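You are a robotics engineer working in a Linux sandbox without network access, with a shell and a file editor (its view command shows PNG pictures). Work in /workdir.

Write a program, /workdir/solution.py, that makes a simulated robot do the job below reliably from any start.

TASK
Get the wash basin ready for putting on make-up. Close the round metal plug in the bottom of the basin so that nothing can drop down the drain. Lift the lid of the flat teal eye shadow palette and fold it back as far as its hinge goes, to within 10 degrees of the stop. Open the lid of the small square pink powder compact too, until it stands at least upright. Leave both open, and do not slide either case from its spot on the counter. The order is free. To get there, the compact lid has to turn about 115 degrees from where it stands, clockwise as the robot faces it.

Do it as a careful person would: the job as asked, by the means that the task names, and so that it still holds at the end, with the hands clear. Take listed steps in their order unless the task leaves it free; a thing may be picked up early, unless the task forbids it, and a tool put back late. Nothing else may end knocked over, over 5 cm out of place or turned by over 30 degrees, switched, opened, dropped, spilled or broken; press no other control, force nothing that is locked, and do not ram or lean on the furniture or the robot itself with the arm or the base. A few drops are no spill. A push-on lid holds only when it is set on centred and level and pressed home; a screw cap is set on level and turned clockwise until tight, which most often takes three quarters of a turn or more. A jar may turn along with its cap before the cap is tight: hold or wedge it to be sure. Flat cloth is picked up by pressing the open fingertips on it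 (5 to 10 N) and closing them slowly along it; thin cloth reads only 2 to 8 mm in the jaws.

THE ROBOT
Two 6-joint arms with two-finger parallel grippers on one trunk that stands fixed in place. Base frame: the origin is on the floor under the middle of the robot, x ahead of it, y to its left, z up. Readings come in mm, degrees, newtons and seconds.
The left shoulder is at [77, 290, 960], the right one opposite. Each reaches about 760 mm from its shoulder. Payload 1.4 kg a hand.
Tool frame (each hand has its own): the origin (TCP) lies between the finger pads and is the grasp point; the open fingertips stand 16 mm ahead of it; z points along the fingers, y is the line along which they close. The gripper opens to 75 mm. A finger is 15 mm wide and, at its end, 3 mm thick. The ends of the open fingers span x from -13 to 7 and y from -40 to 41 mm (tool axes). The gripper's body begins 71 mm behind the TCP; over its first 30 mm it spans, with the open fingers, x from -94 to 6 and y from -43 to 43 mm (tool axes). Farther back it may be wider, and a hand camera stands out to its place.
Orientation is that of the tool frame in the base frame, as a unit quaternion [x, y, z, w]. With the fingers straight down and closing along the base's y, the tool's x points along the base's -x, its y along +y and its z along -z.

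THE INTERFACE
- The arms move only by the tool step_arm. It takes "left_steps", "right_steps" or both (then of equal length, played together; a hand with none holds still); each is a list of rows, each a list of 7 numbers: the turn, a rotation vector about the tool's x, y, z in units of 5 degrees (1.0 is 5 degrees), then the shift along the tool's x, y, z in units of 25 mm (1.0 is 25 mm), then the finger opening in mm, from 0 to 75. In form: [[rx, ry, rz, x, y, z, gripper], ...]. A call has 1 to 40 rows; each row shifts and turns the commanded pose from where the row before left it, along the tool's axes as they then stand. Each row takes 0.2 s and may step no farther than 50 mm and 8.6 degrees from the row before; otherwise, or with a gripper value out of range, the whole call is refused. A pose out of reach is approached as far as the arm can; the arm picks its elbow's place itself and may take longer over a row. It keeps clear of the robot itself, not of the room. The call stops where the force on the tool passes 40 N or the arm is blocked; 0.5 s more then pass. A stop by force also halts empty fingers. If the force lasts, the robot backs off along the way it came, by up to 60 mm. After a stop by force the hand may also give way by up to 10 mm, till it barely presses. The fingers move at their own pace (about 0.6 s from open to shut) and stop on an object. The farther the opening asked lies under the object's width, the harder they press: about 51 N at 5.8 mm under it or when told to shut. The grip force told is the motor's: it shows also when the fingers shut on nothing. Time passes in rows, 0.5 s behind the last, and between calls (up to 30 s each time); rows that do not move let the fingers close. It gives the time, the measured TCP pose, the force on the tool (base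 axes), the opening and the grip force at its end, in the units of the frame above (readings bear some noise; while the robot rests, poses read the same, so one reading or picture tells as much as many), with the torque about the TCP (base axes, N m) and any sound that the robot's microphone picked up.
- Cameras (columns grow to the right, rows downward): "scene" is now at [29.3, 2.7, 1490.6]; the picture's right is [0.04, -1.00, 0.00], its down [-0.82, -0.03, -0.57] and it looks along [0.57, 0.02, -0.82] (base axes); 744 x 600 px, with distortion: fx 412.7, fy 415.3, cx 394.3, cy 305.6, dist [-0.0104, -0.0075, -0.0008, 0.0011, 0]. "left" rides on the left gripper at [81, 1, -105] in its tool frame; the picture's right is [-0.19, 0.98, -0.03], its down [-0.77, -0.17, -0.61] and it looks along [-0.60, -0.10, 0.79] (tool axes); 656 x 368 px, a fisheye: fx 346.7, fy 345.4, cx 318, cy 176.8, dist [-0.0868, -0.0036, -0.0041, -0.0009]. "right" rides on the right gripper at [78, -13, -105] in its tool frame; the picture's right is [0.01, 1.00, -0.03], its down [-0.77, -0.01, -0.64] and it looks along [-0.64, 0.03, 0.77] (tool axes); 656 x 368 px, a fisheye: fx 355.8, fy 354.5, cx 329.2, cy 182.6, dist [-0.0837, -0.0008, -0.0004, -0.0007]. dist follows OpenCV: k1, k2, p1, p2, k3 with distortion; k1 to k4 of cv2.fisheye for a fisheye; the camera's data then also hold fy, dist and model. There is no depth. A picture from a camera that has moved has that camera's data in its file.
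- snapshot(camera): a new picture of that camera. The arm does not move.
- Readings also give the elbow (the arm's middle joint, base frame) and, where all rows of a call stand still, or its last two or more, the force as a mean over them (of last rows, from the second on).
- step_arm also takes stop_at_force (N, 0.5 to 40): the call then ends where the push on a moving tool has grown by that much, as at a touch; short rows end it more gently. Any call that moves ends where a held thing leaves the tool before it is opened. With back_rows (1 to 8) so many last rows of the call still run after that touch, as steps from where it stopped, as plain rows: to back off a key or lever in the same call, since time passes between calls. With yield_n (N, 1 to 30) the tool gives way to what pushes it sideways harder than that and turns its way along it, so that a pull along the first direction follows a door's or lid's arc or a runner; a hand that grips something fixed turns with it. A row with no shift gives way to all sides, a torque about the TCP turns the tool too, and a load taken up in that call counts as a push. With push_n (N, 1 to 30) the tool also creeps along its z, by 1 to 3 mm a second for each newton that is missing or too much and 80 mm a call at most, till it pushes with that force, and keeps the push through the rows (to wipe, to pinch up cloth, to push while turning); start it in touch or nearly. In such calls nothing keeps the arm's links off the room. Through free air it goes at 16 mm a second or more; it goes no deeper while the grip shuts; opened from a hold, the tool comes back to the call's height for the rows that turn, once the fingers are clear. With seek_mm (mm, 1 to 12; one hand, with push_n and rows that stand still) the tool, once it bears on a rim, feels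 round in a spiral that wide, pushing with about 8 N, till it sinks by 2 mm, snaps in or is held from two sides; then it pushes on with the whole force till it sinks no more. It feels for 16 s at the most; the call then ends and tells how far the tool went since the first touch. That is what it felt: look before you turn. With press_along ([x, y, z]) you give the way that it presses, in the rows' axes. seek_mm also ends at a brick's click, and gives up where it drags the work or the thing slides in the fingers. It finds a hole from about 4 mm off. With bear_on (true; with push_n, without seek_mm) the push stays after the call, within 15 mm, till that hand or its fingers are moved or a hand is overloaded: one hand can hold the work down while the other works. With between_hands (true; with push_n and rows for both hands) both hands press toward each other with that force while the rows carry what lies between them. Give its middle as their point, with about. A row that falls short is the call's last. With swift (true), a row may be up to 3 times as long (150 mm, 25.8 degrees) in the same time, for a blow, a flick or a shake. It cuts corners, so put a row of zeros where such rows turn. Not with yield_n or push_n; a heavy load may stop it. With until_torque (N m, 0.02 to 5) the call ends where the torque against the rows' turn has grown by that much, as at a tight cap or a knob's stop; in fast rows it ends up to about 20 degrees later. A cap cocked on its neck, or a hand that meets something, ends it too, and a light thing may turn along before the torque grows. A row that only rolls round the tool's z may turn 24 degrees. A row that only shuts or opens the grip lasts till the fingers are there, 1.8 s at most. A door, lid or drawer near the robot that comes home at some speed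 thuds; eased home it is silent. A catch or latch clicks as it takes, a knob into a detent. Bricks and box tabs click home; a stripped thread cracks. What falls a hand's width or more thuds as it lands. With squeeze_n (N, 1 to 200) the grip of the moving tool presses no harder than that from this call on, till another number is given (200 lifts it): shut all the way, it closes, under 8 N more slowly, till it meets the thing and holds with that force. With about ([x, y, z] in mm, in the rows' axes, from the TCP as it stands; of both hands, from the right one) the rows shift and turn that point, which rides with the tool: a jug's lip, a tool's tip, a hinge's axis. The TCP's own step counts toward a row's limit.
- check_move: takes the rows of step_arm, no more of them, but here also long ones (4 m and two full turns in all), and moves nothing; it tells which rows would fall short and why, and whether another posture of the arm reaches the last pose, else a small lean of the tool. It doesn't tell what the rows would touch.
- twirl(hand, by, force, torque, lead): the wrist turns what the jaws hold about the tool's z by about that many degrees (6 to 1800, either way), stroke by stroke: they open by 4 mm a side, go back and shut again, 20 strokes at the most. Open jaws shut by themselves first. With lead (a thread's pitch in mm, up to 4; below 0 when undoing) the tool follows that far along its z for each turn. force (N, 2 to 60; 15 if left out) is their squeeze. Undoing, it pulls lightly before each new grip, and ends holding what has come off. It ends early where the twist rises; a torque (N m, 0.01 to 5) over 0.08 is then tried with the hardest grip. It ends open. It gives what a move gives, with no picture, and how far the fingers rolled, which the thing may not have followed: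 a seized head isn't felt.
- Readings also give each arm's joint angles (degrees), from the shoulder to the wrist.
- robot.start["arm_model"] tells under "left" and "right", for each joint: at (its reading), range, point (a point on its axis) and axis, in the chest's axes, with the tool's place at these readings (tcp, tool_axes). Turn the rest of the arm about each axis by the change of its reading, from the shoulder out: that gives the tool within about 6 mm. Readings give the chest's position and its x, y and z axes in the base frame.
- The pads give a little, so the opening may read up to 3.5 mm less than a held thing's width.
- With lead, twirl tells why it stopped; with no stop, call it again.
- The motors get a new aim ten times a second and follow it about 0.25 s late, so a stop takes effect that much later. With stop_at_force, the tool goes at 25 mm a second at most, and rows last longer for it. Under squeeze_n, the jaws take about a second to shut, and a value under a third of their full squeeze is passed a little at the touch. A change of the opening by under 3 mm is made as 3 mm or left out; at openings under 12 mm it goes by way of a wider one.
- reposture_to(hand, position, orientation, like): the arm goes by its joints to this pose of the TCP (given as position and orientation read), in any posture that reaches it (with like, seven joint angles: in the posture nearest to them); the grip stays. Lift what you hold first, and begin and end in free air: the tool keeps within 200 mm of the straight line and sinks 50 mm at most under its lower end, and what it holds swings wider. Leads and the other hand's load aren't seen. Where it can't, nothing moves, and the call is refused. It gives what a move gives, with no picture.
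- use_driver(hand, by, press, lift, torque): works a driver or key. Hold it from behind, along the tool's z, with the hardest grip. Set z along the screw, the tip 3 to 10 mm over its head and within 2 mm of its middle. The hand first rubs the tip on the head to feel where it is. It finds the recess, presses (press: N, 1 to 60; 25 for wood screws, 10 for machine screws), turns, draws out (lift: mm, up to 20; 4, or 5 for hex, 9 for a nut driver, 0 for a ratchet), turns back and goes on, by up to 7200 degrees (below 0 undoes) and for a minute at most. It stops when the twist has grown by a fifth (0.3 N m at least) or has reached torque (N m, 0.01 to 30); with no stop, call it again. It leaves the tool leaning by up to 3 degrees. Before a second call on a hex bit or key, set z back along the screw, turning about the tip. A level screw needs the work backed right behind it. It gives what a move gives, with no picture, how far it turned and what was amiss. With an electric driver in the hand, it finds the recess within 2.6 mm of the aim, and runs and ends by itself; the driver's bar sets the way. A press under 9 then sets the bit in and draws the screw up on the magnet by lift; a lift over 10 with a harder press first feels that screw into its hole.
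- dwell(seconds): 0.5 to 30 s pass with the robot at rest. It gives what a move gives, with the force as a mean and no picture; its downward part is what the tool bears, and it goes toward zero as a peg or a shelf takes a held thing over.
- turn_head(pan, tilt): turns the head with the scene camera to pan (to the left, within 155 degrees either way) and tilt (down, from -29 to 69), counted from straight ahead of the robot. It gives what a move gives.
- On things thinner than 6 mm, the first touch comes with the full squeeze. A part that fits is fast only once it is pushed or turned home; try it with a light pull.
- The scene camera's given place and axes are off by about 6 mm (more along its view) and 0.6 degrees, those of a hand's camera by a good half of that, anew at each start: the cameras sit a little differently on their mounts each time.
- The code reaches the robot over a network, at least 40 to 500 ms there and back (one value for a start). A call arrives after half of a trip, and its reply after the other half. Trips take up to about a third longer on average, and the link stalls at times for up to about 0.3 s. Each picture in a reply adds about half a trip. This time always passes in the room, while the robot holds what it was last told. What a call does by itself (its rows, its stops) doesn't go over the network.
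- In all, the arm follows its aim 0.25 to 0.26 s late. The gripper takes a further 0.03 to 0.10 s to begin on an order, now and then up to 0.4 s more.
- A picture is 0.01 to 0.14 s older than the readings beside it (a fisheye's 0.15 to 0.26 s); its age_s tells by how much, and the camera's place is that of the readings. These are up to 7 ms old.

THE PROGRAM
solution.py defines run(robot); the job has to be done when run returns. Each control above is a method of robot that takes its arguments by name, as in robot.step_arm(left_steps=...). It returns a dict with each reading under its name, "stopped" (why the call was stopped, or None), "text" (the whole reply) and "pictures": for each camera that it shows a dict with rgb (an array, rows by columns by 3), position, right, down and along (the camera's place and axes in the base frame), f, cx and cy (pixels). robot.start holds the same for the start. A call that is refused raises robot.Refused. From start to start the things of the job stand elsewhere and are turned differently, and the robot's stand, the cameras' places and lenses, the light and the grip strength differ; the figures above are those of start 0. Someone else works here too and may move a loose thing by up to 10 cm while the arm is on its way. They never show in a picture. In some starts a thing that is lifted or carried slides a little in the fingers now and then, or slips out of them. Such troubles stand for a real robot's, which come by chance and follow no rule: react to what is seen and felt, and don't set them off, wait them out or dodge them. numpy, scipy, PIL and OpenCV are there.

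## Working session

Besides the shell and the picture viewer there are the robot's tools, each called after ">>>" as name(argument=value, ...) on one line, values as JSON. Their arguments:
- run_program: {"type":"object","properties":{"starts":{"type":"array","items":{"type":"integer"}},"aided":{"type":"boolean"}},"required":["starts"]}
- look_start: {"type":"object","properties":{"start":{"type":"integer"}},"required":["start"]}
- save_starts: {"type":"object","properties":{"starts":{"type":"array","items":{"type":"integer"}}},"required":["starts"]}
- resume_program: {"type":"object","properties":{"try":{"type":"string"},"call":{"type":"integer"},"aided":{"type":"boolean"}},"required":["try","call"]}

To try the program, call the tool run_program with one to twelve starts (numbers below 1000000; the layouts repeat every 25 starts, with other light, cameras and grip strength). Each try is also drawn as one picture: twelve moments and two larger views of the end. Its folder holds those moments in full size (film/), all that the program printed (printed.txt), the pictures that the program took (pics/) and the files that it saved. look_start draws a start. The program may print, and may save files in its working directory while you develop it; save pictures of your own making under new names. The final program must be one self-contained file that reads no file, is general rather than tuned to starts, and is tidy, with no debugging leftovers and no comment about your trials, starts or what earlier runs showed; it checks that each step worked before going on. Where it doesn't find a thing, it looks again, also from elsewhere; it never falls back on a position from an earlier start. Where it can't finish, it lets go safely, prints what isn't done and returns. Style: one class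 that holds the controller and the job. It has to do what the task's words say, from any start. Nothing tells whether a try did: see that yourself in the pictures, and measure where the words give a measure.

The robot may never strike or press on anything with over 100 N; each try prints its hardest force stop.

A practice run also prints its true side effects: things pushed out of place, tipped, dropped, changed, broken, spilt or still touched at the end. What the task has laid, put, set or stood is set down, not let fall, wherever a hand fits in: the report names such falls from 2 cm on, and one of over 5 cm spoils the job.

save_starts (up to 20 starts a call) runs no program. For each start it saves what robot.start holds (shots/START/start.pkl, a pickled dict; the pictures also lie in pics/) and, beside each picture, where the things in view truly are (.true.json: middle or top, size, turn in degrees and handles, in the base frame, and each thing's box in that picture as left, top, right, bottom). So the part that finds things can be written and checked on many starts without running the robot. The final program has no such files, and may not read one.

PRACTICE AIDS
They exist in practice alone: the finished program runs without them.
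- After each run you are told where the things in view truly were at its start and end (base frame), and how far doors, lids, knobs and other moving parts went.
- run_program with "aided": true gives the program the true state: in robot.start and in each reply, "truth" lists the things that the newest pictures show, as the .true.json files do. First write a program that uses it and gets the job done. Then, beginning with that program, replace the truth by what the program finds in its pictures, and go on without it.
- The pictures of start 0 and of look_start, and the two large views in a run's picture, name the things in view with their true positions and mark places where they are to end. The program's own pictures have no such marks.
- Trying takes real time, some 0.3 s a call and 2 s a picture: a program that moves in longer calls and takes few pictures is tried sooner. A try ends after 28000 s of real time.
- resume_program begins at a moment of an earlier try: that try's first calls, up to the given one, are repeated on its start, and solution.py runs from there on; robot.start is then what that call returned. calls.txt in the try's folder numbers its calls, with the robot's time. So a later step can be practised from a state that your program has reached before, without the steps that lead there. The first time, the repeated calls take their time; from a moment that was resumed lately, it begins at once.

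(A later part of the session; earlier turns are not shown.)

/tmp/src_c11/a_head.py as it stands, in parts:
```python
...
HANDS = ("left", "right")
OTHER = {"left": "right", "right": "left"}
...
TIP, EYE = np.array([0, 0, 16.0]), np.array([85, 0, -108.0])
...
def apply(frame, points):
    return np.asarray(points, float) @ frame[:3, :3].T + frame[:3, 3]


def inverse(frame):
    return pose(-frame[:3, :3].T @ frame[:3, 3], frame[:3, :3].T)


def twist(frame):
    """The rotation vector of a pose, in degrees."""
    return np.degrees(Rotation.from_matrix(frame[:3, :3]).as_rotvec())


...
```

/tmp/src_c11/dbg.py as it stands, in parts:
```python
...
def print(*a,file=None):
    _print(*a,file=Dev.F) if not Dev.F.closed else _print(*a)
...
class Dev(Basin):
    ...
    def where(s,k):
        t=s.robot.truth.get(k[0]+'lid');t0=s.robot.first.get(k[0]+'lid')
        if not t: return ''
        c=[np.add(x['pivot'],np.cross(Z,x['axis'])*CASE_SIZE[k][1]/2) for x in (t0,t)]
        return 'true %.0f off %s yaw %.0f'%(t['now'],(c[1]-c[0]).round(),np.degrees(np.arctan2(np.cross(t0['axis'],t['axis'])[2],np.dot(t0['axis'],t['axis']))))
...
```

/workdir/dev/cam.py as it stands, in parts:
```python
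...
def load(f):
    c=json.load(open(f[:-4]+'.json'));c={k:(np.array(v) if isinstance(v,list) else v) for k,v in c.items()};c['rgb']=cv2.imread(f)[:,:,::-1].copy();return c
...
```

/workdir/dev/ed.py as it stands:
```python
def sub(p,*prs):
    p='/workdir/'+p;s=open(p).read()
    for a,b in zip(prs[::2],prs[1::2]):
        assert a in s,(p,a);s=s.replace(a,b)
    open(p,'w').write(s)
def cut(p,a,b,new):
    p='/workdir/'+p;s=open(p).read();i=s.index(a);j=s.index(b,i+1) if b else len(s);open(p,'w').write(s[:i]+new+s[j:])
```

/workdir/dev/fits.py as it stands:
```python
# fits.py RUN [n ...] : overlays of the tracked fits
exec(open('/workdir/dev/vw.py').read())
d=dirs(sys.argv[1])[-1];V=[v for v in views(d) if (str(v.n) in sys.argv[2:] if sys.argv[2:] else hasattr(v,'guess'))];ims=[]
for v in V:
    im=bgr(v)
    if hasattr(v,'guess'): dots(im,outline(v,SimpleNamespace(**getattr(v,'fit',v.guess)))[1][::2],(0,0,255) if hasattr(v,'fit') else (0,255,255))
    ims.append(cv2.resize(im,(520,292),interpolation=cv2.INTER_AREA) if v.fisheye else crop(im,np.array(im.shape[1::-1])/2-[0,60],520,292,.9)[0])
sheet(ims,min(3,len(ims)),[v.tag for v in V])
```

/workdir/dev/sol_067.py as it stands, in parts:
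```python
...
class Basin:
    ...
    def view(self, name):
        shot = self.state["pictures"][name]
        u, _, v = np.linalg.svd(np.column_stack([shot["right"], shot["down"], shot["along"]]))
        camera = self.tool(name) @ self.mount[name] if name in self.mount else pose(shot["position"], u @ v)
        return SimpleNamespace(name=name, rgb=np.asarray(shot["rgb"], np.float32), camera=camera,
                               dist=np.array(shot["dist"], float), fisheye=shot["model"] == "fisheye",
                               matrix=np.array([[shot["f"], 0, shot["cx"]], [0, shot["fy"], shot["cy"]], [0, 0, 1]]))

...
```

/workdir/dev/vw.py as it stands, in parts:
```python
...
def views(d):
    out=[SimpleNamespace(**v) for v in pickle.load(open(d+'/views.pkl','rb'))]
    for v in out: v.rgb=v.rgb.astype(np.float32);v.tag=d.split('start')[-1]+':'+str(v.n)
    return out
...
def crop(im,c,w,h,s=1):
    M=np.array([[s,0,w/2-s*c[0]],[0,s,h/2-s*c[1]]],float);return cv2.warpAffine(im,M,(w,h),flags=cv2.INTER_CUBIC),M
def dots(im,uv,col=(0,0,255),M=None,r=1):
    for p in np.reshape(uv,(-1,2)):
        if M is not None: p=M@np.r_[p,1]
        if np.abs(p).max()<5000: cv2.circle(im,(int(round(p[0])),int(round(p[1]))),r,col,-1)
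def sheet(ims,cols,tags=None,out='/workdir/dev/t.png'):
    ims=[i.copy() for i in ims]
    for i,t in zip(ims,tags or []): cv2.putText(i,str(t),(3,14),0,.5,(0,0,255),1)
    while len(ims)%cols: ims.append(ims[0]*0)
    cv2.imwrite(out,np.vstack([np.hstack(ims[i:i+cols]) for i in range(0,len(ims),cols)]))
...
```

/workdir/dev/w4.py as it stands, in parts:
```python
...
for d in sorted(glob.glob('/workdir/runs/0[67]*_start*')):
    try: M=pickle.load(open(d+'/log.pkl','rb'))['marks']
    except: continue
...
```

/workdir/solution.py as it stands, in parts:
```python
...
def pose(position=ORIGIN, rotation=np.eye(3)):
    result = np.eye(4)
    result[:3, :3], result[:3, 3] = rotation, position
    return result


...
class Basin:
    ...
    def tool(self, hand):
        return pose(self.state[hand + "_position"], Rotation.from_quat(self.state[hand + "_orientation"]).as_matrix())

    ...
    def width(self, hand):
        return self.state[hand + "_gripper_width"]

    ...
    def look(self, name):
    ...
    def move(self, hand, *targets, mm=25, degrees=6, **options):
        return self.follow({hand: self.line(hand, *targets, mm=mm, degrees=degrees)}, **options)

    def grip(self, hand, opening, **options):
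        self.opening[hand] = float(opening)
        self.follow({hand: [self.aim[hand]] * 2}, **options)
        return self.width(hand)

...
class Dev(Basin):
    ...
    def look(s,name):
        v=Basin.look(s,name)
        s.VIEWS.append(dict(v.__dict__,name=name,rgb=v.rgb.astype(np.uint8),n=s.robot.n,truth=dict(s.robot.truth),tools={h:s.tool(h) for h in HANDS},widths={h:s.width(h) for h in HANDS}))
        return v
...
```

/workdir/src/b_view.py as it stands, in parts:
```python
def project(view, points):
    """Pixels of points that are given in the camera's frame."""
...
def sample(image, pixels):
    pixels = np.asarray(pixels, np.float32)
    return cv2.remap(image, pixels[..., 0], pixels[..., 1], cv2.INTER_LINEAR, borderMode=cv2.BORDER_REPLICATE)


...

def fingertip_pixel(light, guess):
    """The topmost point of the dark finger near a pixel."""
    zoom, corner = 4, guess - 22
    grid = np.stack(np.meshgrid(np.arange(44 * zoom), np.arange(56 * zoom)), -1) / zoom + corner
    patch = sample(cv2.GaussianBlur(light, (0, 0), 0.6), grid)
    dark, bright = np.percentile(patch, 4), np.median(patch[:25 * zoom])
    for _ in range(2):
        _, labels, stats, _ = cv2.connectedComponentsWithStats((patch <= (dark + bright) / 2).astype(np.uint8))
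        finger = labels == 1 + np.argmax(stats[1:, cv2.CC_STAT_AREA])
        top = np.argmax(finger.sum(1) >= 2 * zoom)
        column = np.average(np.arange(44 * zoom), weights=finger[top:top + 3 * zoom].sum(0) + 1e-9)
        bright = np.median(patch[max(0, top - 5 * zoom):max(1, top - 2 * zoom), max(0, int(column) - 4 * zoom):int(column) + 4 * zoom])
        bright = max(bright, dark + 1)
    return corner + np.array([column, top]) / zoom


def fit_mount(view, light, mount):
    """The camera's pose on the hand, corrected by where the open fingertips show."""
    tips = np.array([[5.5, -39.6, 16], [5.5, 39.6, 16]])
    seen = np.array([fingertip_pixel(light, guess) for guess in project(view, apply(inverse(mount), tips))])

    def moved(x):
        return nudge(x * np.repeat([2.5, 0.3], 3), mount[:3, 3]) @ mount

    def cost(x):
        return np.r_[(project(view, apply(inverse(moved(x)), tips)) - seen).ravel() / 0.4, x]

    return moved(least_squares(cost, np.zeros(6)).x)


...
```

View /workdir/dev/t.png

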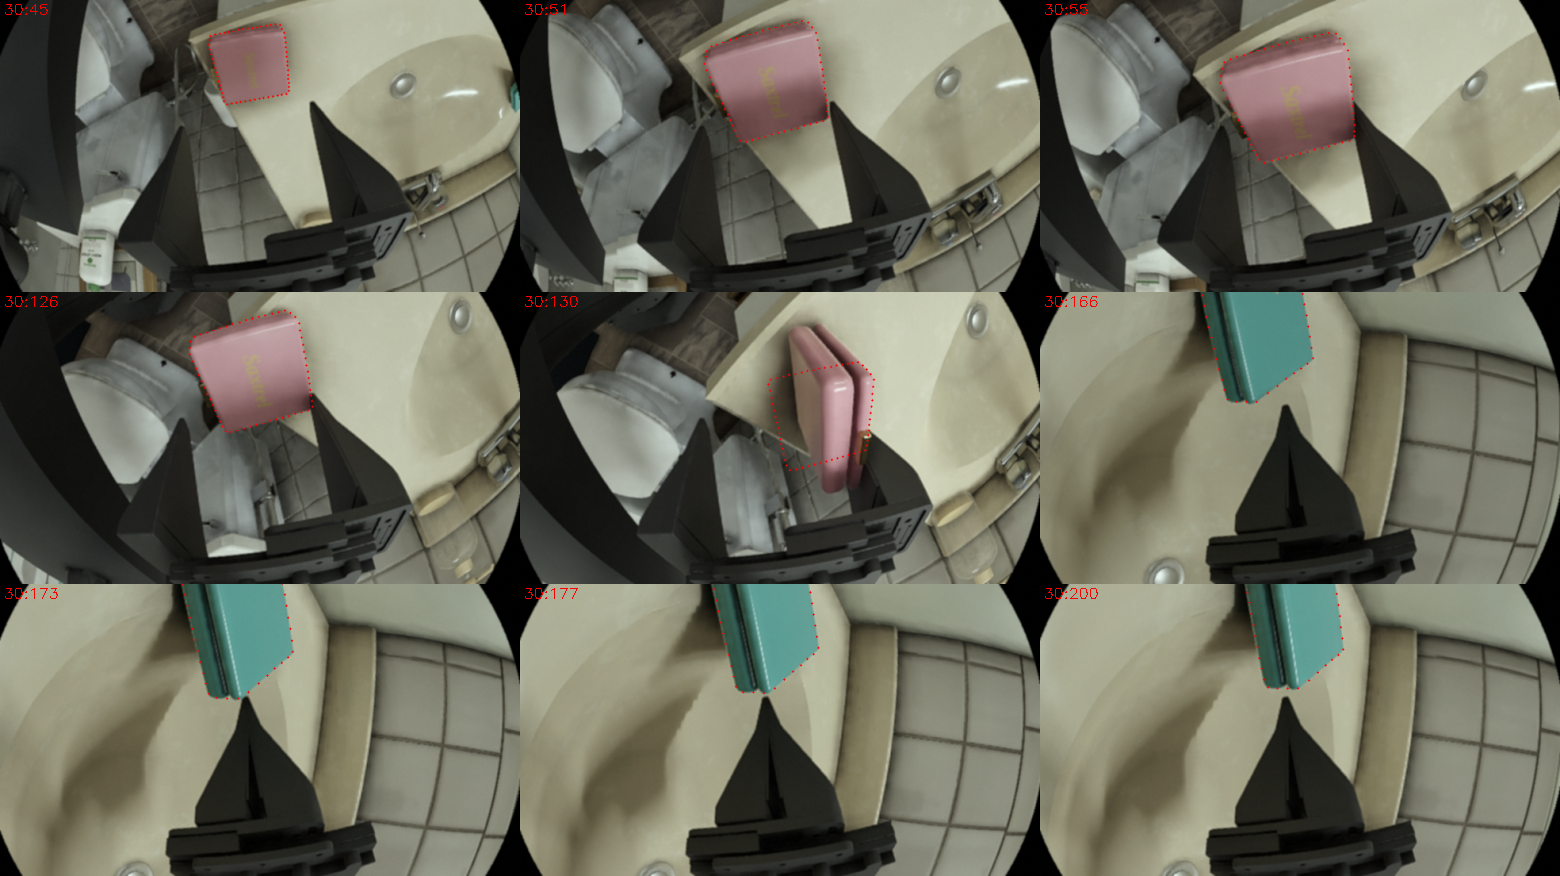

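```bash
cd /workdir && cat > dev/w5.py <<'P'
exec(open('/workdir/dev/vw.py').read())
ims=[];tags=[]
for d in sum((dirs(a) for a in sys.argv[1:]),[]):
    V=[SimpleNamespace(**v) for v in pickle.load(open(d+'/views.pkl','rb'))[:10]]
    for h in HANDS:
        W=[v for v in V if v.name==h];view=W[-1]
        light=np.float32(np.percentile([w.rgb.max(-1) for w in W],75,axis=0));mount=inverse(view.tools[h])@view.camera
        tips=np.array([[5.5,-39.6,16],[5.5,39.6,16]]);g=project(view,apply(inverse(mount),tips))
        seen=np.array([fingertip_pixel(light,x) for x in g]);m=fit_mount(view,light,mount)
        print(d[-7:],h[0],(seen-g).ravel(),(m-mount)[:3,3],twist(m@inverse(mount)),view.widths[h])
        for a,b in zip(g,seen):
            im,M=crop(cv2.cvtColor(np.uint8(light),cv2.COLOR_GRAY2BGR),a,128,128,2.5);dots(im,a,(0,255,0),M);dots(im,b,(0,0,255),M);ims.append(im);tags.append(d.split('start')[-1]+h[0])
sheet(ims,12,tags)
P
python dev/w5.py 083
```

```text
start28 l [-11.   -0.5 -16.1  -1.5] [ 1.8  5.9 -3.7] [-0.3 -0.  -0. ] 75.0
start28 r [-4.1  3.2 -9.1  2.8] [ 3.4  2.4 -2.4] [ 0.   0.1 -0.2] 75.0
start30 l [  9.4   3.5  20.  -22. ] [-8.8 -7.1  8.5] [-2.7 -0.1  4.8] 75.0
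start30 r [ 2.  -3.5  1.9 -3. ] [-1.2 -0.5 -0.8] [ 0.1 -0.1 -0.1] 75.0
start37 l [ 2.8 -4.5 -0.7 -5.5] [-0.2 -0.3 -3.7] [-0.1 -0.1  0.2] 74.9
start37 r [-0.   9.   4.2  9.8] [ 0.9 -0.9  5.6] [ 0.2  0.1 -0.1] 74.9
start41 l [-8.4  0.  -5.4 -1. ] [-1.9  2.7  2.2] [-0.1 -0.  -0. ] 74.9
start41 r [  6.8 -10.5   0.7 -11.5] [-1.  -0.8 -6.6] [ 0.  -0.2  0. ] 74.9
start42 l [-6.4 12.8 -7.9 11.2] [4.1 3.3 2.1] [-0.3  0.2  0.3] 75.0
start42 r [ 0.2  0.  -6.7 -1.2] [ 3.   1.2 -4.7] [-0.   0.  -0.1] 75.0
start44 l [-2.8  3.5 -4.   1.8] [ 0.8  1.5 -0. ] [-0.3  0.   0.3] 74.9
start44 r [11.1 -9.  19.5 -7. ] [-7.5 -5.1  4.6] [ 0.2 -0.1  0.2] 74.9
start46 l [ -7.4   2.5 -11.7   2.2] [ 1.8  4.2 -1.9] [-0.2  0.   0. ] 74.9
start46 r [-1.5  2.2 -5.9  1.8] [ 2.8  1.2 -2.8] [-0.1  0.  -0. ] 74.9
start47 l [ 0.1  5.2 -3.4  5.5] [ 3.5  0.8 -1.3] [ 0.   0.1 -0.1] 74.9
start47 r [ -8.1   1.  -10.7   1.2] [ 1.6  3.8 -1.9] [-0.1  0.  -0.2] 74.9
start73 l [-3.2 -3.8 -6.8 -4.8] [-0.2  2.2 -3.6] [-0.2 -0.1  0.2] 75.0
start73 r [-4.2  3.  -5.   2.2] [1.1 1.8 0.1] [-0.1  0.   0. ] 75.0
```

View /workdir/dev/t.png

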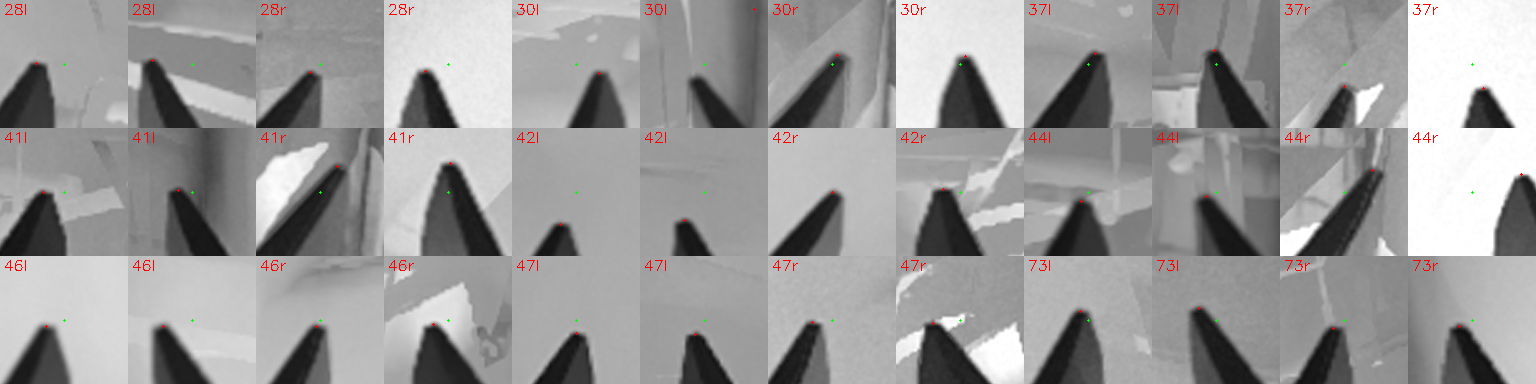

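```bash
cd /workdir && python - <<'P'
exec(open('dev/ed.py').read())
cut('src/b_view.py','def fingertip_pixel','def fit_mount','''def fingertip_pixel(light, guess, side):
    """The topmost point of the dark finger near a pixel; the finger slants down to the left (side = -1) or to the right."""
    def mean(where):
        return cv2.filter2D(np.log(light + 12), -1, np.float32(where / where.sum()))

    down, out = np.mgrid[-16:17, -16:17] * np.reshape([1, side], (2, 1, 1))
    around = [mean(np.hypot(down - row, out - column) < 3.5) for row, column in ((-5, 0), (1, 10), (1, -10))]
    wedge = np.min(around, axis=0) - mean((down > 1) & (np.abs(out - 0.45 * down) < 1.5 + 0.15 * down))
    pixels = np.dstack(np.indices(light.shape)[::-1])
    tip = pixels.reshape(-1, 2)[np.where(np.linalg.norm(pixels - guess, axis=-1) < 36, wedge, 0).argmax()]
    grid = tip + np.dstack(np.mgrid[-40:40, -28:28][::-1]) / 4
    patch = sample(cv2.GaussianBlur(light, (0, 0), 0.6), grid)
    dark = patch <= (np.percentile(patch, 4) + np.median(patch[20:32, 12:44])) / 2
    finger = np.logical_and.accumulate(dark.sum(1)[::-1] >= 8)[::-1]
    top = np.argmax(finger)
    return np.array([np.average(grid[0, :, 0], weights=dark[top:top + 12].sum(0) + 1e-9), grid[top, 0, 1]])


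''')
sub('src/b_view.py','[fingertip_pixel(light, guess) for guess in project(view, apply(inverse(mount), tips))]','[fingertip_pixel(light, *guess) for guess in zip(project(view, apply(inverse(mount), tips)), (-1, 1))]')
P
cat > dev/w6.py <<'P'
exec(open('/tmp/src_c11/a_head.py').read()+open('/tmp/src_c11/b_view.py').read());old=fingertip_pixel
exec(open('/workdir/dev/vw.py').read())
ims=[];tags=[];done=set();D=[]
for d in sorted(glob.glob('/workdir/runs/0[5-9]*_start*'))[::-1]:
    s=d.split('start')[-1]
    if s in done: continue
    try: V=[SimpleNamespace(**v) for v in pickle.load(open(d+'/views.pkl','rb'))[:10]]
    except: continue
    if [v.name for v in V]!=list(HANDS)*5: continue
    done.add(s)
    for h in HANDS:
        W=[v for v in V if v.name==h];view=W[-1]
        light=np.percentile([np.float32(w.rgb).max(-1) for w in W],75,axis=0);mount=inverse(view.tools[h])@view.camera
        g=project(view,apply(inverse(mount),np.array([[5.5,-39.6,16],[5.5,39.6,16]])))
        for a,sd in zip(g,(-1,1)):
            b=fingertip_pixel(light,a,sd);o=old(light,a);D.append(b-o)
            if np.abs(b-o).max()>.6:
                print(s,h,b-o);im,M=crop(cv2.cvtColor(np.uint8(light),cv2.COLOR_GRAY2BGR),b,128,128,4);dots(im,o,(0,255,0),M);dots(im,b,(0,0,255),M);ims.append(im);tags.append(s+h[0])
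print(len(D),np.median(D,0));sheet(ims,len(ims),tags)
P
python dev/w6.py; grep -n "" runs/083_start41/track.txt | sed -n '/SETTING (0, 55/,+75p' | cut -c1-100
```

```text
44 right [0.9 0.4]
30 left [-22.4  27.3]
15 right [-0.6 -0.8]
7 right [-0.2 -1. ]
128 [-0.  0.]
121:SETTING (0, 55, -1) 119 20
122:332 l sup 0.88 k1.010 L0 [-66.1  -1.7  16.5] y [-1 57  4] 70.0 -0.0
123:334 l sup 0.87 k1.010 L0 [-65.8  -1.5  16.7] y [-1 57  4] 70.0 -0.0
124:TAKE palette right [-18.   -0.    6.9] [29.2  1.2 95.6] score 33.0
125:336 r sup 0.77 k1.010 L0 [ -4.1 -40.8 -64.9] y [  6  55 -15] 74.5 -0.0
126:338 r sup 0.88 k1.010 L0 [  6.6  -6.2 -56.1] y [  1  56 -11] 74.5 -0.0
127:341 r sup 0.87 k1.010 L0 [  1.2  -5.4 -31.9] y [  0  56 -11] 74.5 -0.0
128:345 r sup 0.89 k1.010 L0 [-17.2  -7.7 -17.3] y [  0  56 -10] 74.5 -0.0
129:349 r sup 0.89 k1.010 L0 [-15.8  -3.9 -18.8] y [  0  56 -11] 74.5 -0.0
130:351 r sup 0.85 k1.010 L0 [-12.7  -5.   -1.4] y [  0  56 -10] 74.5 -0.0
131:355 r sup 0.86 k1.010 L0 [-15.8   0.   -0.5] y [ -1  56 -11] 74.5 -0.0
132:359 r sup 0.87 k1.010 L0 [-19.7   1.    7.9] y [ 2 57 -1] 74.5 -0.0
133:361 r sup 0.91 k1.010 L0 [-19.2   1.3   7.1] y [ 0 57  0] 74.5 -0.0
134:364 r sup 0.88 k1.010 L0 [-18.3  -0.7   7.1] y [ 0 57  0] 70.0 -0.0
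135:367 r sup 0.88 k1.010 L0 [-18.4  -0.9   6.5] y [ 0 57  0] 70.0 0.0
136:370 r sup 0.83 k1.010 L0 [-19.1  -1.    6.1] y [ 0 57  2] 70.0 0.0
137:TAKE palette left [22.  -0.1 14.6] [ 55.9   2.9 -82.9] score 26.0
138:372 l sup 0.99 k1.010 L0 [-52.1   2.8  82.2] y [-1 56 12] 74.9 0.0
139:375 l sup 1.00 k1.010 L0 [-65.9 -11.1  69.9] y [ 0 56 10] 74.9 0.0
140:378 l sup 1.00 k1.010 L0 [-13.6  -5.8  50.2] y [ 0 56 11] 74.9 0.0
141:382 l sup 0.90 k1.010 L0 [20.1 -7.8 39.2] y [ 0 56 11] 74.9 0.0
142:386 l sup 0.46 k1.010 L0 [22.8 -4.1 21. ] y [ 0 56 12] 74.9 0.0
143:389 l sup 0.43 k1.010 L0 [22.   1.  20.5] y [-2 56 12] 74.9 0.0
144:391 l sup 0.50 k1.010 L0 [24.   2.6 13.3] y [ 0 57  2] 74.9 -0.0
145:395 l sup 0.48 k1.010 L0 [23.9  2.3 13.4] y [ 0 57  2] 74.9 -0.0
146:397 l sup 0.48 k1.010 L0 [21.6  0.8 13. ] y [ 1 57  2] 74.9 -0.0
147:400 l sup 0.53 k1.010 L0 [21.7  0.2 12.9] y [ 1 57  2] 69.6 0.0
148:404 r sup 0.81 k1.010 L59 [-19.6  -1.4   4.7] y [ 0 57  3] 70.0 23.8
149:407 r sup 0.79 k1.010 L60 [-18.6  -1.7   3.8] y [ 0 57  1] 70.0 16.3
150:TAKE palette left [  0.  -13.3  57.4] [ 81.9 -28.7 -49.7] score 25.0
151:Trying again, as the left camera has lost the palette.
152:411 r sup 0.86 k1.010 L60 [-19.5  -1.4   4.9] y [ 0 57  2] 70.0 15.5
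153:414 r sup 0.80 k1.010 L60 [-19.2  -1.7   4.5] y [ 0 57  2] 70.0 15.4
154:TAKE palette left [  0.  -13.3  57.4] [ 81.9 -28.7 -49.7] score 30.0
155:416 l sup 0.89 k1.010 L15 [-88.9  -1.   74.6] y [ -3  50 -28] 74.9 15.3
156:Trying again, as the lid doesn't stand as expected.
157:418 r sup 0.91 k1.010 L14 [-21.1  -0.6   8.4] y [ 0 57  2] 70.0 15.2
158:421 r sup 0.76 k1.010 L15 [-21.   -0.7   7.7] y [ 0 57  2] 70.0 15.1
159:TAKE palette left [-22.   -2.   23.4] [ 55.9  23.7 -79.4] score 30.0
160:423 l sup 0.98 k1.010 L15 [-47.  -16.9  79.2] y [ 0 51 26] 74.9 15.1
161:425 l sup 0.98 k1.010 L15 [-70.8 -24.2  71.5] y [ 0 52 24] 74.9 15.0
162:427 l sup 0.97 k1.010 L15 [-41.3 -15.   57.2] y [-1 52 25] 74.9 15.0
163:429 l sup 0.96 k1.010 L15 [-22.4 -14.4  46.6] y [ 0 52 25] 74.9 15.0
164:433 l sup 0.87 k1.010 L15 [-23.2  -8.5  28.8] y [ 0 51 25] 74.9 14.9
165:437 l sup 0.85 k1.010 L15 [-21.7  -6.8  30. ] y [-1 51 26] 74.9 14.9
166:440 l sup 0.73 k1.010 L9 [-19.9  -3.6  23.2] y [ 1 55 16] 74.9 8.9
167:442 l sup 0.55 k1.010 L4 [-20.5  -2.3  20.1] y [ 0 56 11] 74.9 4.7
168:444 l sup 0.58 k1.010 L4 [-20.7  -1.2  17.3] y [-1 57  6] 74.9 4.6
169:Trying again, as the left hand has missed the palette.
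170:448 r sup 0.75 k1.010 L15 [-20.9  -0.6   7.8] y [ 0 57  1] 70.0 6.1
171:451 r sup 0.80 k1.010 L15 [-21.3  -0.6   8. ] y [ 0 57  2] 70.0 6.0
172:TAKE palette left [-22.   -2.   23.4] [ 55.9  23.7 -79.4] score 32.0
173:453 l sup 0.98 k1.010 L5 [-44.9 -17.2  76.6] y [ 0 51 26] 74.9 6.0
174:455 l sup 0.99 k1.010 L5 [-69.  -17.   69.2] y [-1 55 16] 74.9 6.0
175:457 l sup 0.98 k1.010 L5 [-40.7 -10.   52.6] y [-1 55 16] 74.9 6.0
176:459 l sup 0.84 k1.010 L5 [-22.1  -7.6  41.5] y [ 0 55 16] 74.9 5.9
177:461 l sup 0.57 k1.010 L5 [-22.3  -6.2  24.4] y [ 0 55 16] 74.9 5.9
178:465 l sup 0.60 k1.010 L5 [-22.   -3.3  24.9] y [ 0 55 16] 74.9 5.9
179:469 l sup 0.55 k1.010 L5 [-21.1  -1.4  18.5] y [ 1 57  7] 74.9 5.8
180:471 l sup 0.54 k1.010 L5 [-21.1  -1.5  18.7] y [ 1 57  7] 74.9 5.8
181:Trying again, as the left hand has missed the palette.
182:475 r sup 0.84 k1.010 L15 [-20.6  -0.7   7.6] y [ 0 57  1] 70.0 10.0
183:478 r sup 0.80 k1.010 L14 [-20.   -0.9   6.8] y [ 0 57  2] 70.0 9.9
184:TAKE palette left [-22.   -2.   23.4] [ 55.9  23.7 -79.4] score 29.0
185:480 l sup 0.99 k1.010 L9 [-46.5 -13.   83.1] y [ 0 51 25] 74.9 9.9
186:482 l sup 0.99 k1.010 L9 [-69.4 -20.4  71.5] y [ 0 54 19] 74.9 9.8
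187:484 l sup 0.99 k1.010 L9 [-42.3 -12.2  54.6] y [-1 54 20] 74.9 9.8
188:486 l sup 0.97 k1.010 L9 [-23.   -9.4  44.3] y [ 0 54 20] 74.9 9.8
189:490 l sup 0.94 k1.010 L10 [-22.4  -8.8  25.8] y [ 0 53 21] 74.9 9.7
190:494 l sup 0.93 k1.010 L9 [-22.1  -5.1  26.3] y [ 0 53 21] 74.9 9.7
191:498 l sup 0.93 k1.010 L4 [-22.   -2.3  20.1] y [ 0 56 11] 74.9 4.6
192:502 l sup 0.58 k1.010 L4 [-22.7  -1.4  17.5] y [ 0 57  6] 74.9 4.6
193:Trying again, as the left hand has missed the palette.
194:506 r sup 0.79 k1.010 L15 [-20.5  -0.7   7.3] y [ 0 57  1] 70.0 6.4
195:509 r sup 0.75 k1.010 L15 [-21.4  -0.8   6.8] y [ 1 57  0] 70.0 6.3
196:TAKE palette left [-22.   -2.   23.4] [ 55.9  23.7 -79.4] score 30.0
```

```bash
cd /workdir && cat > dev/w7.py <<'P'
exec(open('/workdir/dev/vw.py').read())
R=[]
for d in sum((dirs(a) for a in sys.argv[1:]),[]):
    try: V=[v for v in pickle.load(open(d+'/views.pkl','rb')) if 'fit' in v];L=pickle.load(open(d+'/log.pkl','rb'))['log']
    except: continue
    for a,b in zip(V,V[1:]):
        f=a['fit'];g=f.get('grip');h=a['name']
        if h not in HANDS or not g or g.part!='lid' or a['widths'][OTHER[h]]>74.2 or a['widths'][h]>74.2: continue
        e=[x for x in L if x['n']==a['n']+1]
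        if len(e)!=2: continue
        T=inverse(f['frame'])@a['tools'][h];w=a['widths'][h]/2
        P=apply(T,[[x,s*w,16] for s in(-1,1) for x in(-5,6)]).reshape(2,2,3);P=P[np.argsort(P[:,0,1])]
        dep=19*f['scale']-P[:,:,2].min(1);u=[x for x in e if x['h']==h][0];o=[x for x in e if x['h']!=h][0]
        R.append((f['kind'],dep[1],'%s n%3d %s %s L%2.0f rear %4.1f front %4.1f x%4.0f lean%4.0f xz%4.0f yaw %2.0f | w %.1f>%.1f low %.1f>%.1f | %3.0f %s'%(d[-11:].replace('start',''),a['n'],f['kind'][0],h[0],f['lid'],*dep,apply(T,TIP)[0],np.degrees(np.arcsin(T[0,2])),100*T[2,0],np.degrees(T[0,1]*T[1,1]),2*w,u['g'],a['widths'][OTHER[h]],o['g'],b['truth'][f['kind'][0]+'lid']['now'],(u['stop'] or '')[:8])))
for r in sorted(R): print(r[2])
P
python dev/w7.py 069 070 071 074 078 079 083
```

```text
078_11 n165 c l L21 rear  6.1 front -12.6 x  -0 lean -17 xz  27 yaw  0 | w 52.7>52.7 low 50.4>50.4 |  58 
078_11 n133 c l L17 rear  6.0 front -10.4 x  -1 lean -17 xz  28 yaw -0 | w 52.7>52.7 low 50.4>50.6 |  24 
083_37 n138 c l L 1 rear  5.1 front  4.5 x   0 lean -17 xz  30 yaw  0 | w 54.1>54.1 low 51.2>51.2 |  60 
078_11 n100 c l L 0 rear  2.0 front  6.5 x   1 lean -18 xz  31 yaw  0 | w 52.6>52.6 low 50.2>50.6 |  18 
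083_46 n101 c l L 0 rear  5.1 front  6.6 x   1 lean -17 xz  28 yaw  0 | w 55.6>55.6 low 53.9>53.5 |  62 
/069_6 n116 c l L 0 rear  5.4 front  6.8 x  -2 lean -17 xz  30 yaw  1 | w 61.1>61.1 low 58.6>58.6 |  61 
083_44 n100 c l L 0 rear  4.3 front  7.2 x  -1 lean -15 xz  26 yaw  0 | w 54.0>54.0 low 51.1>51.1 |  59 
083_73 n126 c r L 0 rear  5.8 front  7.7 x   2 lean -34 xz -56 yaw -0 | w 58.0>58.0 low 55.4>55.4 |  60 
070_12 n287 c r L 0 rear  6.8 front  8.2 x   0 lean -34 xz -56 yaw -0 | w 54.0>53.8 low 51.7>51.7 |  60 
/078_4 n104 c l L 0 rear  5.5 front  8.6 x   1 lean -17 xz  30 yaw -1 | w 54.1>54.0 low 51.8>51.8 |  59 
/070_0 n163 c r L 0 rear  7.6 front  8.7 x   2 lean -33 xz -55 yaw  1 | w 60.8>61.2 low 58.1>58.1 |  60 
078_18 n103 c l L 0 rear  7.1 front  8.7 x   1 lean -17 xz  30 yaw  0 | w 55.1>55.1 low 52.8>52.8 |  59 
070_14 n195 c r L 0 rear  7.2 front  8.7 x  -4 lean  34 xz  55 yaw -0 | w 56.2>56.1 low 53.6>53.6 |  59 
/078_3 n102 c r L 0 rear  7.5 front  9.0 x  -0 lean -34 xz -56 yaw -0 | w 60.2>60.2 low 57.6>57.6 |  53 
/078_5 n113 c l L 0 rear  7.4 front  9.1 x  -1 lean  34 xz -55 yaw -0 | w 59.1>58.7 low 56.4>56.4 |  59 
078_20 n110 c l L 0 rear  6.2 front  9.1 x  -4 lean -18 xz  31 yaw  1 | w 52.5>52.5 low 50.8>50.0 |  61 
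/069_7 n114 c l L 0 rear  7.8 front  9.1 x   1 lean -16 xz  27 yaw -0 | w 56.7>56.7 low 54.3>54.3 |  59 
070_10 n109 c r L 0 rear  6.8 front  9.3 x   3 lean -34 xz -55 yaw  0 | w 58.9>56.2 low 54.0>54.0 |  56 
083_41 n166 c l L 1 rear  7.2 front  9.4 x   1 lean -18 xz  30 yaw -0 | w 56.0>56.0 low 53.5>53.5 |  60 
083_47 n112 c r L 0 rear  5.2 front  9.7 x   0 lean  33 xz  54 yaw  0 | w 59.0>59.0 low 55.9>55.9 |  58 
070_15 n106 c r L 0 rear  7.5 front  9.7 x   3 lean -34 xz -56 yaw  0 | w 58.9>59.1 low 56.5>56.5 |  59 
/069_2 n114 c r L 0 rear  7.9 front  9.7 x   4 lean  18 xz  30 yaw  1 | w 61.2>58.2 low 55.5>55.5 |  62 
069_10 n302 c r L 0 rear  8.3 front  9.9 x  -2 lean  15 xz  26 yaw  0 | w 57.8>53.6 low 56.6>56.2 |  59 
/069_0 n126 c r L 0 rear  9.6 front 10.3 x   2 lean -34 xz -56 yaw  0 | w 64.2>60.8 low 57.8>58.1 |  64 
083_28 n108 c r L 0 rear  4.7 front 11.4 x   0 lean  18 xz  31 yaw  1 | w 60.2>60.2 low 57.5>57.5 |  59 
083_46 n462 p l L23 rear  5.2 front -21.4 x  22 lean -17 xz  27 yaw -0 | w 68.6>68.6 low 68.9>68.9 |  59 
083_46 n270 p l L22 rear  5.7 front -20.5 x  23 lean -18 xz  28 yaw -0 | w 68.9>68.2 low 68.9>68.9 |  26 
083_46 n349 p l L22 rear  8.6 front -19.3 x  22 lean -17 xz  27 yaw  0 | w 70.3>68.2 low 68.9>68.9 |  27 
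083_46 n312 p l L21 rear  8.9 front -18.5 x  21 lean -17 xz  27 yaw -0 | w 70.0>68.9 low 68.9>68.9 |  27 
083_42 n598 p l L 9 rear  7.2 front -4.3 x -21 lean  35 xz -56 yaw  0 | w 72.8>69.4 low 70.0>70.0 |  59 
070_10 n405 p l L 2 rear  9.6 front  4.8 x -23 lean  33 xz -55 yaw  1 | w 67.6>67.3 low 68.0>67.6 |  61 
078_11 n356 p l L 0 rear  7.4 front  5.8 x -22 lean  35 xz -57 yaw -0 | w 66.2>66.2 low 66.8>66.8 |  53 
/070_0 n313 p l L 0 rear  9.1 front  6.4 x  20 lean  34 xz -57 yaw -1 | w 68.8>68.4 low 68.8>68.8 |  54 
/079_3 n915 p l L 0 rear  8.0 front  6.4 x -21 lean  34 xz -56 yaw  2 | w 69.8>69.8 low 70.1>70.1 |  55 
/074_5 n193 p l L 0 rear  8.7 front  6.7 x -23 lean  33 xz -55 yaw  1 | w 71.3>70.6 low 71.0>71.0 |  56 
/079_5 n253 p l L 0 rear  8.9 front  6.8 x -22 lean  34 xz -56 yaw  1 | w 71.0>70.6 low 71.0>71.0 |  55 
083_46 n418 p l L 0 rear  8.6 front  6.8 x  21 lean -18 xz  31 yaw -1 | w 68.9>68.6 low 68.9>68.9 |  29 
078_20 n437 p l L 0 rear  9.5 front  6.9 x -22 lean  35 xz -57 yaw -0 | w 72.1>71.8 low 72.1>72.1 |  63 
070_13 n457 p l L 0 rear  9.5 front  7.0 x -23 lean  33 xz -55 yaw -1 | w 70.8>70.6 low 70.8>70.8 |  62 
/079_3 n544 p l L 0 rear 10.0 front  7.2 x -21 lean  33 xz -55 yaw -0 | w 69.8>69.4 low 70.1>70.1 |  55 
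083_46 n231 p l L 0 rear  8.6 front  7.2 x  20 lean -17 xz  30 yaw -2 | w 68.9>68.6 low 68.9>68.9 |  26 
/069_6 n298 p l L 0 rear 11.1 front  7.2 x -25 lean  34 xz -56 yaw -0 | w 69.1>68.7 low 69.3>69.3 |  58 
083_37 n277 p l L 0 rear  8.5 front  7.4 x  22 lean -35 xz  57 yaw -1 | w 70.3>70.0 low 70.3>70.3 |  65 
070_14 n331 p l L 0 rear  9.6 front  7.6 x -25 lean  34 xz -56 yaw -0 | w 64.5>64.2 low 64.7>64.7 |  60 
070_15 n305 p l L 0 rear  9.0 front  7.6 x -25 lean  33 xz -55 yaw  2 | w 67.0>66.6 low 67.3>67.3 |  61 
/069_2 n286 p l L 0 rear 10.8 front  7.7 x -25 lean  35 xz -57 yaw  1 | w 66.0>65.5 low 66.0>66.0 |  59 
083_28 n327 p l L 0 rear 10.7 front  7.7 x -22 lean  33 xz -55 yaw  0 | w 70.0>69.5 low 70.5>70.2 |  58 
070_12 n448 p l L 0 rear  8.7 front  7.7 x  22 lean -35 xz  58 yaw -0 | w 70.4>69.8 low 70.4>70.4 |  68 
/078_5 n473 p l L 0 rear 11.2 front  7.8 x -21 lean  35 xz -57 yaw -1 | w 71.0>70.6 low 71.3>71.0 |  56 
083_47 n273 p l L 0 rear  9.5 front  7.8 x  23 lean  35 xz -58 yaw -1 | w 71.8>71.5 low 72.5>72.0 |  57 
/069_7 n254 p l L 0 rear 11.0 front  7.9 x  24 lean  34 xz -56 yaw  1 | w 64.8>64.3 low 65.3>65.3 |  57 
074_24 n208 p l L 0 rear  9.0 front  8.0 x -21 lean  35 xz -58 yaw  0 | w 67.8>67.2 low 67.8>67.8 |  56 
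083_41 n400 p l L 0 rear 11.1 front  8.2 x  22 lean  34 xz -55 yaw  1 | w 69.6>69.3 low 70.0>70.3 |  24 
/079_3 n170 p l L 0 rear 11.3 front  8.7 x -22 lean  34 xz -56 yaw -1 | w 70.1>69.4 low 69.8>69.8 |  55 
069_10 n599 p l L 0 rear 11.9 front  8.8 x  21 lean  33 xz -54 yaw  1 | w 67.6>67.3 low 68.4>68.0 |  63 
083_44 n243 p l L 0 rear 10.8 front  9.1 x -21 lean  33 xz -54 yaw  2 | w 72.0>71.6 low 71.6>71.6 |  54 
/078_3 n359 p l L 0 rear 11.0 front  9.9 x -22 lean  18 xz -31 yaw  3 | w 70.4>69.8 low 70.1>70.1 |  52 
/078_4 n337 p l L 0 rear 11.1 front 10.0 x -24 lean  34 xz -56 yaw -2 | w 74.2>74.0 low 74.2>74.2 |  69 
078_18 n429 p l L 0 rear 14.5 front 14.8 x  21 lean  32 xz -52 yaw -0 | w 73.1>72.5 low 73.1>73.1 |  43 
```

```bash
cd /workdir && cat > dev/w8.py <<'P'
exec(open('/workdir/dev/vw.py').read())
# w8 RUN n0 n1: the free hand's tip in the held case's frame
d=dirs(sys.argv[1])[-1];L=pickle.load(open(d+'/log.pkl','rb'))['log'];n0,n1=map(int,sys.argv[2:4])
V=[v for v in pickle.load(open(d+'/views.pkl','rb')) if 'fit' in v];a=[v for v in V if v['n']==n0][0];h=a['name'];o=OTHER[h]
hold=inverse(a['tools'][o])@a['fit']['frame'];T=dict(a['tools'])
for e in L:
    if n0<e['n']<=n1:
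        T[e['h']]=e['tool'];R=inverse(T[o]@hold)@T[h]
        print(e['n'],e['h'][0],apply(R,TIP),'y',R[:3,1]*100,'z',R[:3,2]*100,'up',(T[o]@hold)[2,:3]*100,'q',e['q'].round(),e['lag'],e['g'])
P
python dev/w8.py 083_start41 400 406; python dev/w8.py 083_start46 231 237; python dev/fits.py 083_start41 400 404 407 409 411 416; cp dev/t.png dev/t1.png; python dev/fits.py 083_start46 231 235 238;python -c "
import cv2,numpy as np
cv2.imwrite('dev/t.png',np.vstack([cv2.imread('dev/t1.png'),cv2.imread('dev/t.png')]))"; grep -A6 "^231 " runs/083_start46/track.txt
```

```text
401 l [23.5 -6.9 36. ] y [-2.1 85.7 51.4] z [ 56.6  43.4 -70.1] up [-42.5 -90.2   7.6] q [  9.   4. 102.  41.  54.  53.] [ 0.7  0.7 -1.2  0.4 -0.2 -1.8] 69.3
401 r [ 30.6 -24.1  36.4] y [ 2.8 47.7 87.9] z [ 55.9  72.1 -40.9] up [-45.6 -80.8 -37.3] q [ 38.   5. 112.  13.  50. -93.] [-0.3  0.8 -1.3 -0.9 -0.9  0.5] 70.3
402 l [ 30.1 -23.   36. ] y [ 5.5 46.1 88.6] z [ 55.9  72.1 -41. ] up [-45.6 -80.8 -37.3] q [ 10.   4. 102.  41.  55.  51.] [ 0.4  0.7 -1.1  0.4 -0.3 -0.2] 74.9
403 l [ -6.9 -66.3  63.9] y [ 5.8 45.1 89.1] z [ 54.9  73.1 -40.6] up [-45.6 -80.8 -37.3] q [ 3.  0. 96. 57. 51. 42.] [-0.4  0.1 -1.4  1.  -0.4  0. ] 74.9
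405 l [-158.3 -304.8  -17.2] y [ 49.5 -65.   57.6] z [ 56.8 -26.  -78.1] up [-45.6 -80.8 -37.3] q [ 12. -33.  98.  10.  70.   0.] [-0.1  0.6 -0.7 -0.   0.4 -0.3] 74.9
406 r [-166.6 -188.8  166.7] y [19.1 10.8 97.6] z [ 66.2 -74.8  -4.7] up [-52.4 -80.5  27.9] q [ 62.   6. 138. -60. 106. -50.] [-0.   0.2  0.  -1.5  0.1  0. ] 70.0
232 l [15.8 -4.6 32.1] y [-0.  86.5 50.1] z [-31.1  47.6 -82.2] up [91.6 19.  35.4] q [ 24. -22. 122.  21.  68. -36.] [ 0.5 -0.4 -0.5 -0.2  0.5  2.6] 68.6
232 r [ 16.2 -14.7  41.4] y [-2.3 50.5 86.3] z [-28.8  82.3 -49. ] up [90.2 -1.7 43.1] q [ 43.   7. 123. -28.  71.  -4.] [ 0.5 -1.1  1.3 -1.7  1.2 -1.5] 68.9
233 l [ 17.5 -14.2  41.8] y [-5.9 48.9 87.1] z [-28.5  82.8 -48.4] up [90.2 -1.7 43.1] q [ 24. -22. 122.  21.  68. -34.] [ 0.6 -0.4 -0.5  0.3  0.4  0.2] 74.9
234 l [ 14.  -71.3  77.6] y [-4.9 48.  87.6] z [-26.2  84.  -47.5] up [90.2 -1.7 43.1] q [ 11. -34. 125.  31.  58. -40.] [ 0.2 -0.1 -0.2  1.5  0.3 -0.4] 74.9
236 l [265.3 -61.9 213.7] y [-34.8   6.3  93.5] z [26.8 96.3  3.5] up [90.2 -1.7 43.1] q [ 11. -32.  98.   9.  69.   0.] [ 0.7  0.5 -1.4  0.8  0.8 -0.2] 74.9
237 r [ -1.6 191.2 276. ] y [-70.4  22.4  67.4] z [-59.4  33.4 -73.2] up [17.2 98.5 -1.8] q [ 13. -17. 119.   0.  35. -94.] [-0.4 -1.  -0.5  0.2 -0.7 -0.6] 68.9
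231 l sup 0.98 k1.010 L0 [20.1  0.2 12.8] y [-2 57  1] 68.9 0.0
235 r sup 0.45 k1.010 L60 [-17.6  -0.1   1.8] y [ 0 57  2] 68.9 25.7
238 r sup 0.57 k1.010 L60 [-17.2   0.4   1.1] y [-1 57  2] 68.9 23.9
TAKE palette left [  0.  -15.6  53.5] [  0.  -50.  -86.6] score 25.0
240 l sup 0.93 k1.010 L29 [ 44.8  15.7 142.5] y [  3  52 -24] 74.9 23.9
Trying again, as the lid doesn't stand as expected.
242 r sup 0.65 k1.010 L29 [-17.8   0.3   3.4] y [-1 57  1] 68.9 23.9
```

View /workdir/dev/t.png

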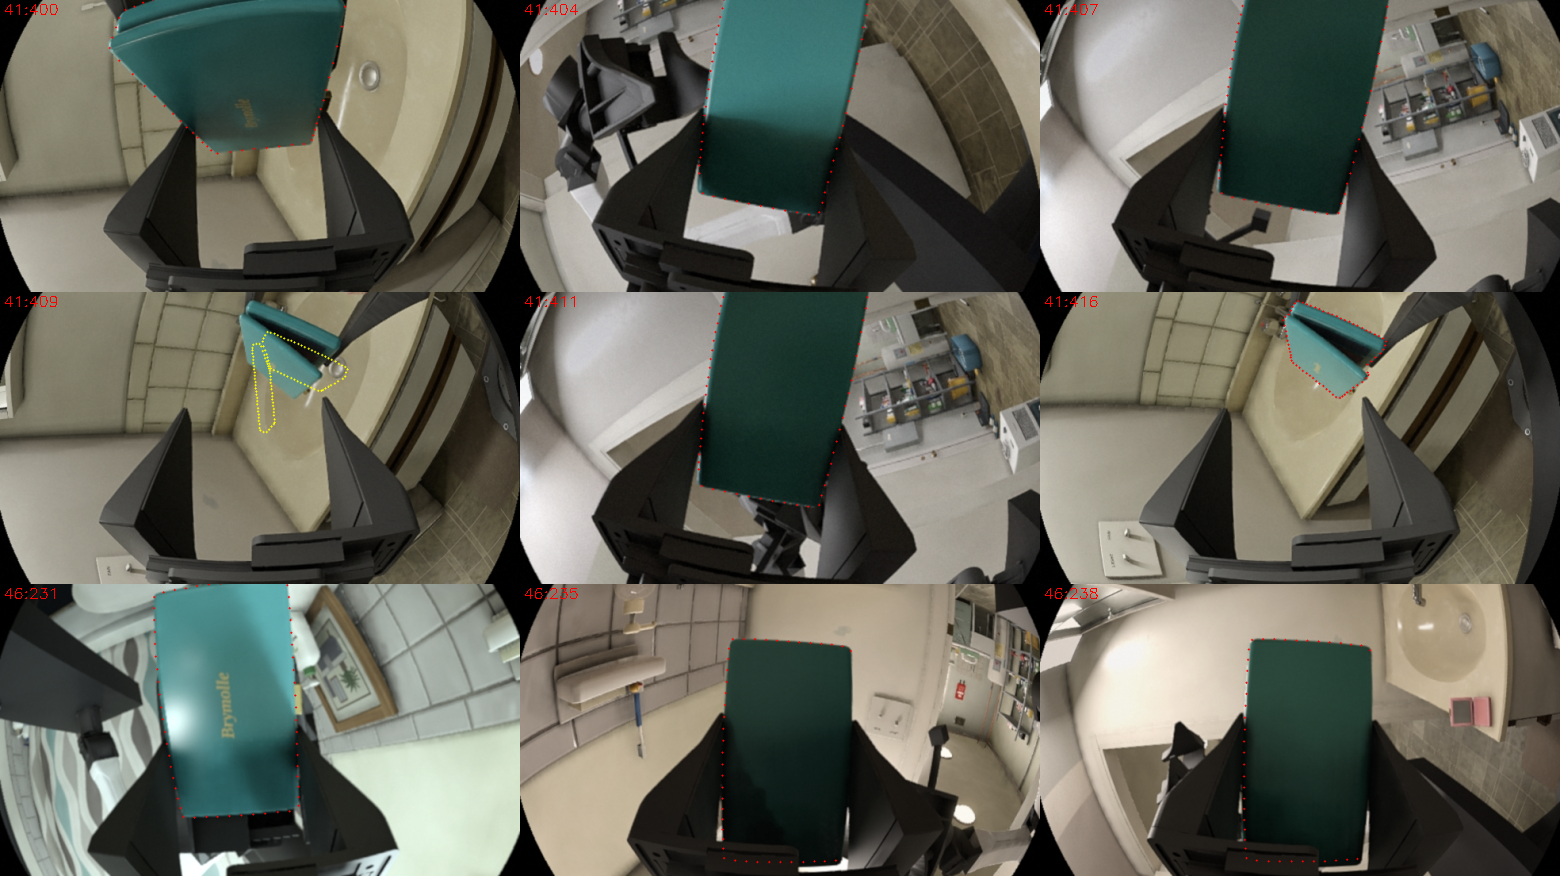

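```bash
cd /workdir && python dev/w8.py 078_start11 100 104; grep -n "^23[0-5] " runs/083_start46/calls.txt; grep -n "^40[0-4] " runs/083_start41/calls.txt; cat > dev/j11.py <<'P'
def job(b):
    h='left';b.aim.update({k:np.array(v) for k,v in AIM.items()});b.opening.update(left=0.,right=0.)
    def see(t): b.look(h);print(t,b.robot.truth['plid']['now'],apply(inverse(t0)@b.tool(h),TIP)-TIP,b.width(h))
    t0=b.tool(h);see('held')
    b.grip(h,75);see('open')
    d=(np.array(NEXT)-b.aim[h])[:3,3]
    for i in range(6): b.move(h,pose(d/20)@b.aim[h]);see('out')
    b.move(h,np.array(NEXT),mm=10);see('end')
P
src/mk j11; python - <<'P'
import pickle
L=pickle.load(open('/workdir/runs/083_start46/log.pkl','rb'))['log']
open('/workdir/solution.py','a').write('\nAIM=%r\nNEXT=%r\n'%({e['h']:e['aim'].tolist() for e in L if e['n']==232},[e['aim'].tolist() for e in L if e['n']==234][0]))
P
```

```text
101 l [-3.7 -4.2 31. ] y [ 1.3 91.3 40.9] z [-33.2  38.9 -85.9] up [83.7 47.5 27.3] q [ 48. -30. 116.  23.  90. -36.] [ 0.5 -0.5  0.6 -1.9  0.4  0.9] 52.6
101 r [ -3.3 -11.3  35.2] y [-2.4 60.4 79.7] z [-35.2  74.1 -57.2] up [81.7 31.8 48.1] q [ 47. -21. 131. -18.  76. -18.] [ 0.4 -0.4  0.6 -0.1  1.  -0.3] 50.6
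102 l [ 0.3 -9.1 35.7] y [-2.6 59.3 80.5] z [-33.7  75.3 -56.6] up [81.7 31.8 48.1] q [ 48. -30. 117.  22.  90. -36.] [ 0.3 -0.3  0.3 -0.7  0.3  0.5] 74.5
103 l [ -1.3 -61.9  74.5] y [-3.3 57.9 81.5] z [-31.3  76.8 -55.8] up [81.7 31.8 48.1] q [ 42. -45. 123.  29.  84. -37.] [-0.4 -0.3  0.1  1.2 -0.2 -0.6] 74.5
230:230 375.4 s step_arm
231:231 375.5 s snapshot
232:232 380.2 s step_arm
233:233 381.4 s step_arm
234:234 383.4 s step_arm
235:235 383.5 s snapshot
400:400 643.1 s snapshot
401:401 648.1 s step_arm
402:402 649.1 s step_arm
403:403 651.3 s step_arm
404:404 651.4 s snapshot
undefined: {'AIM', 'NEXT'} unused: {'time'}
```

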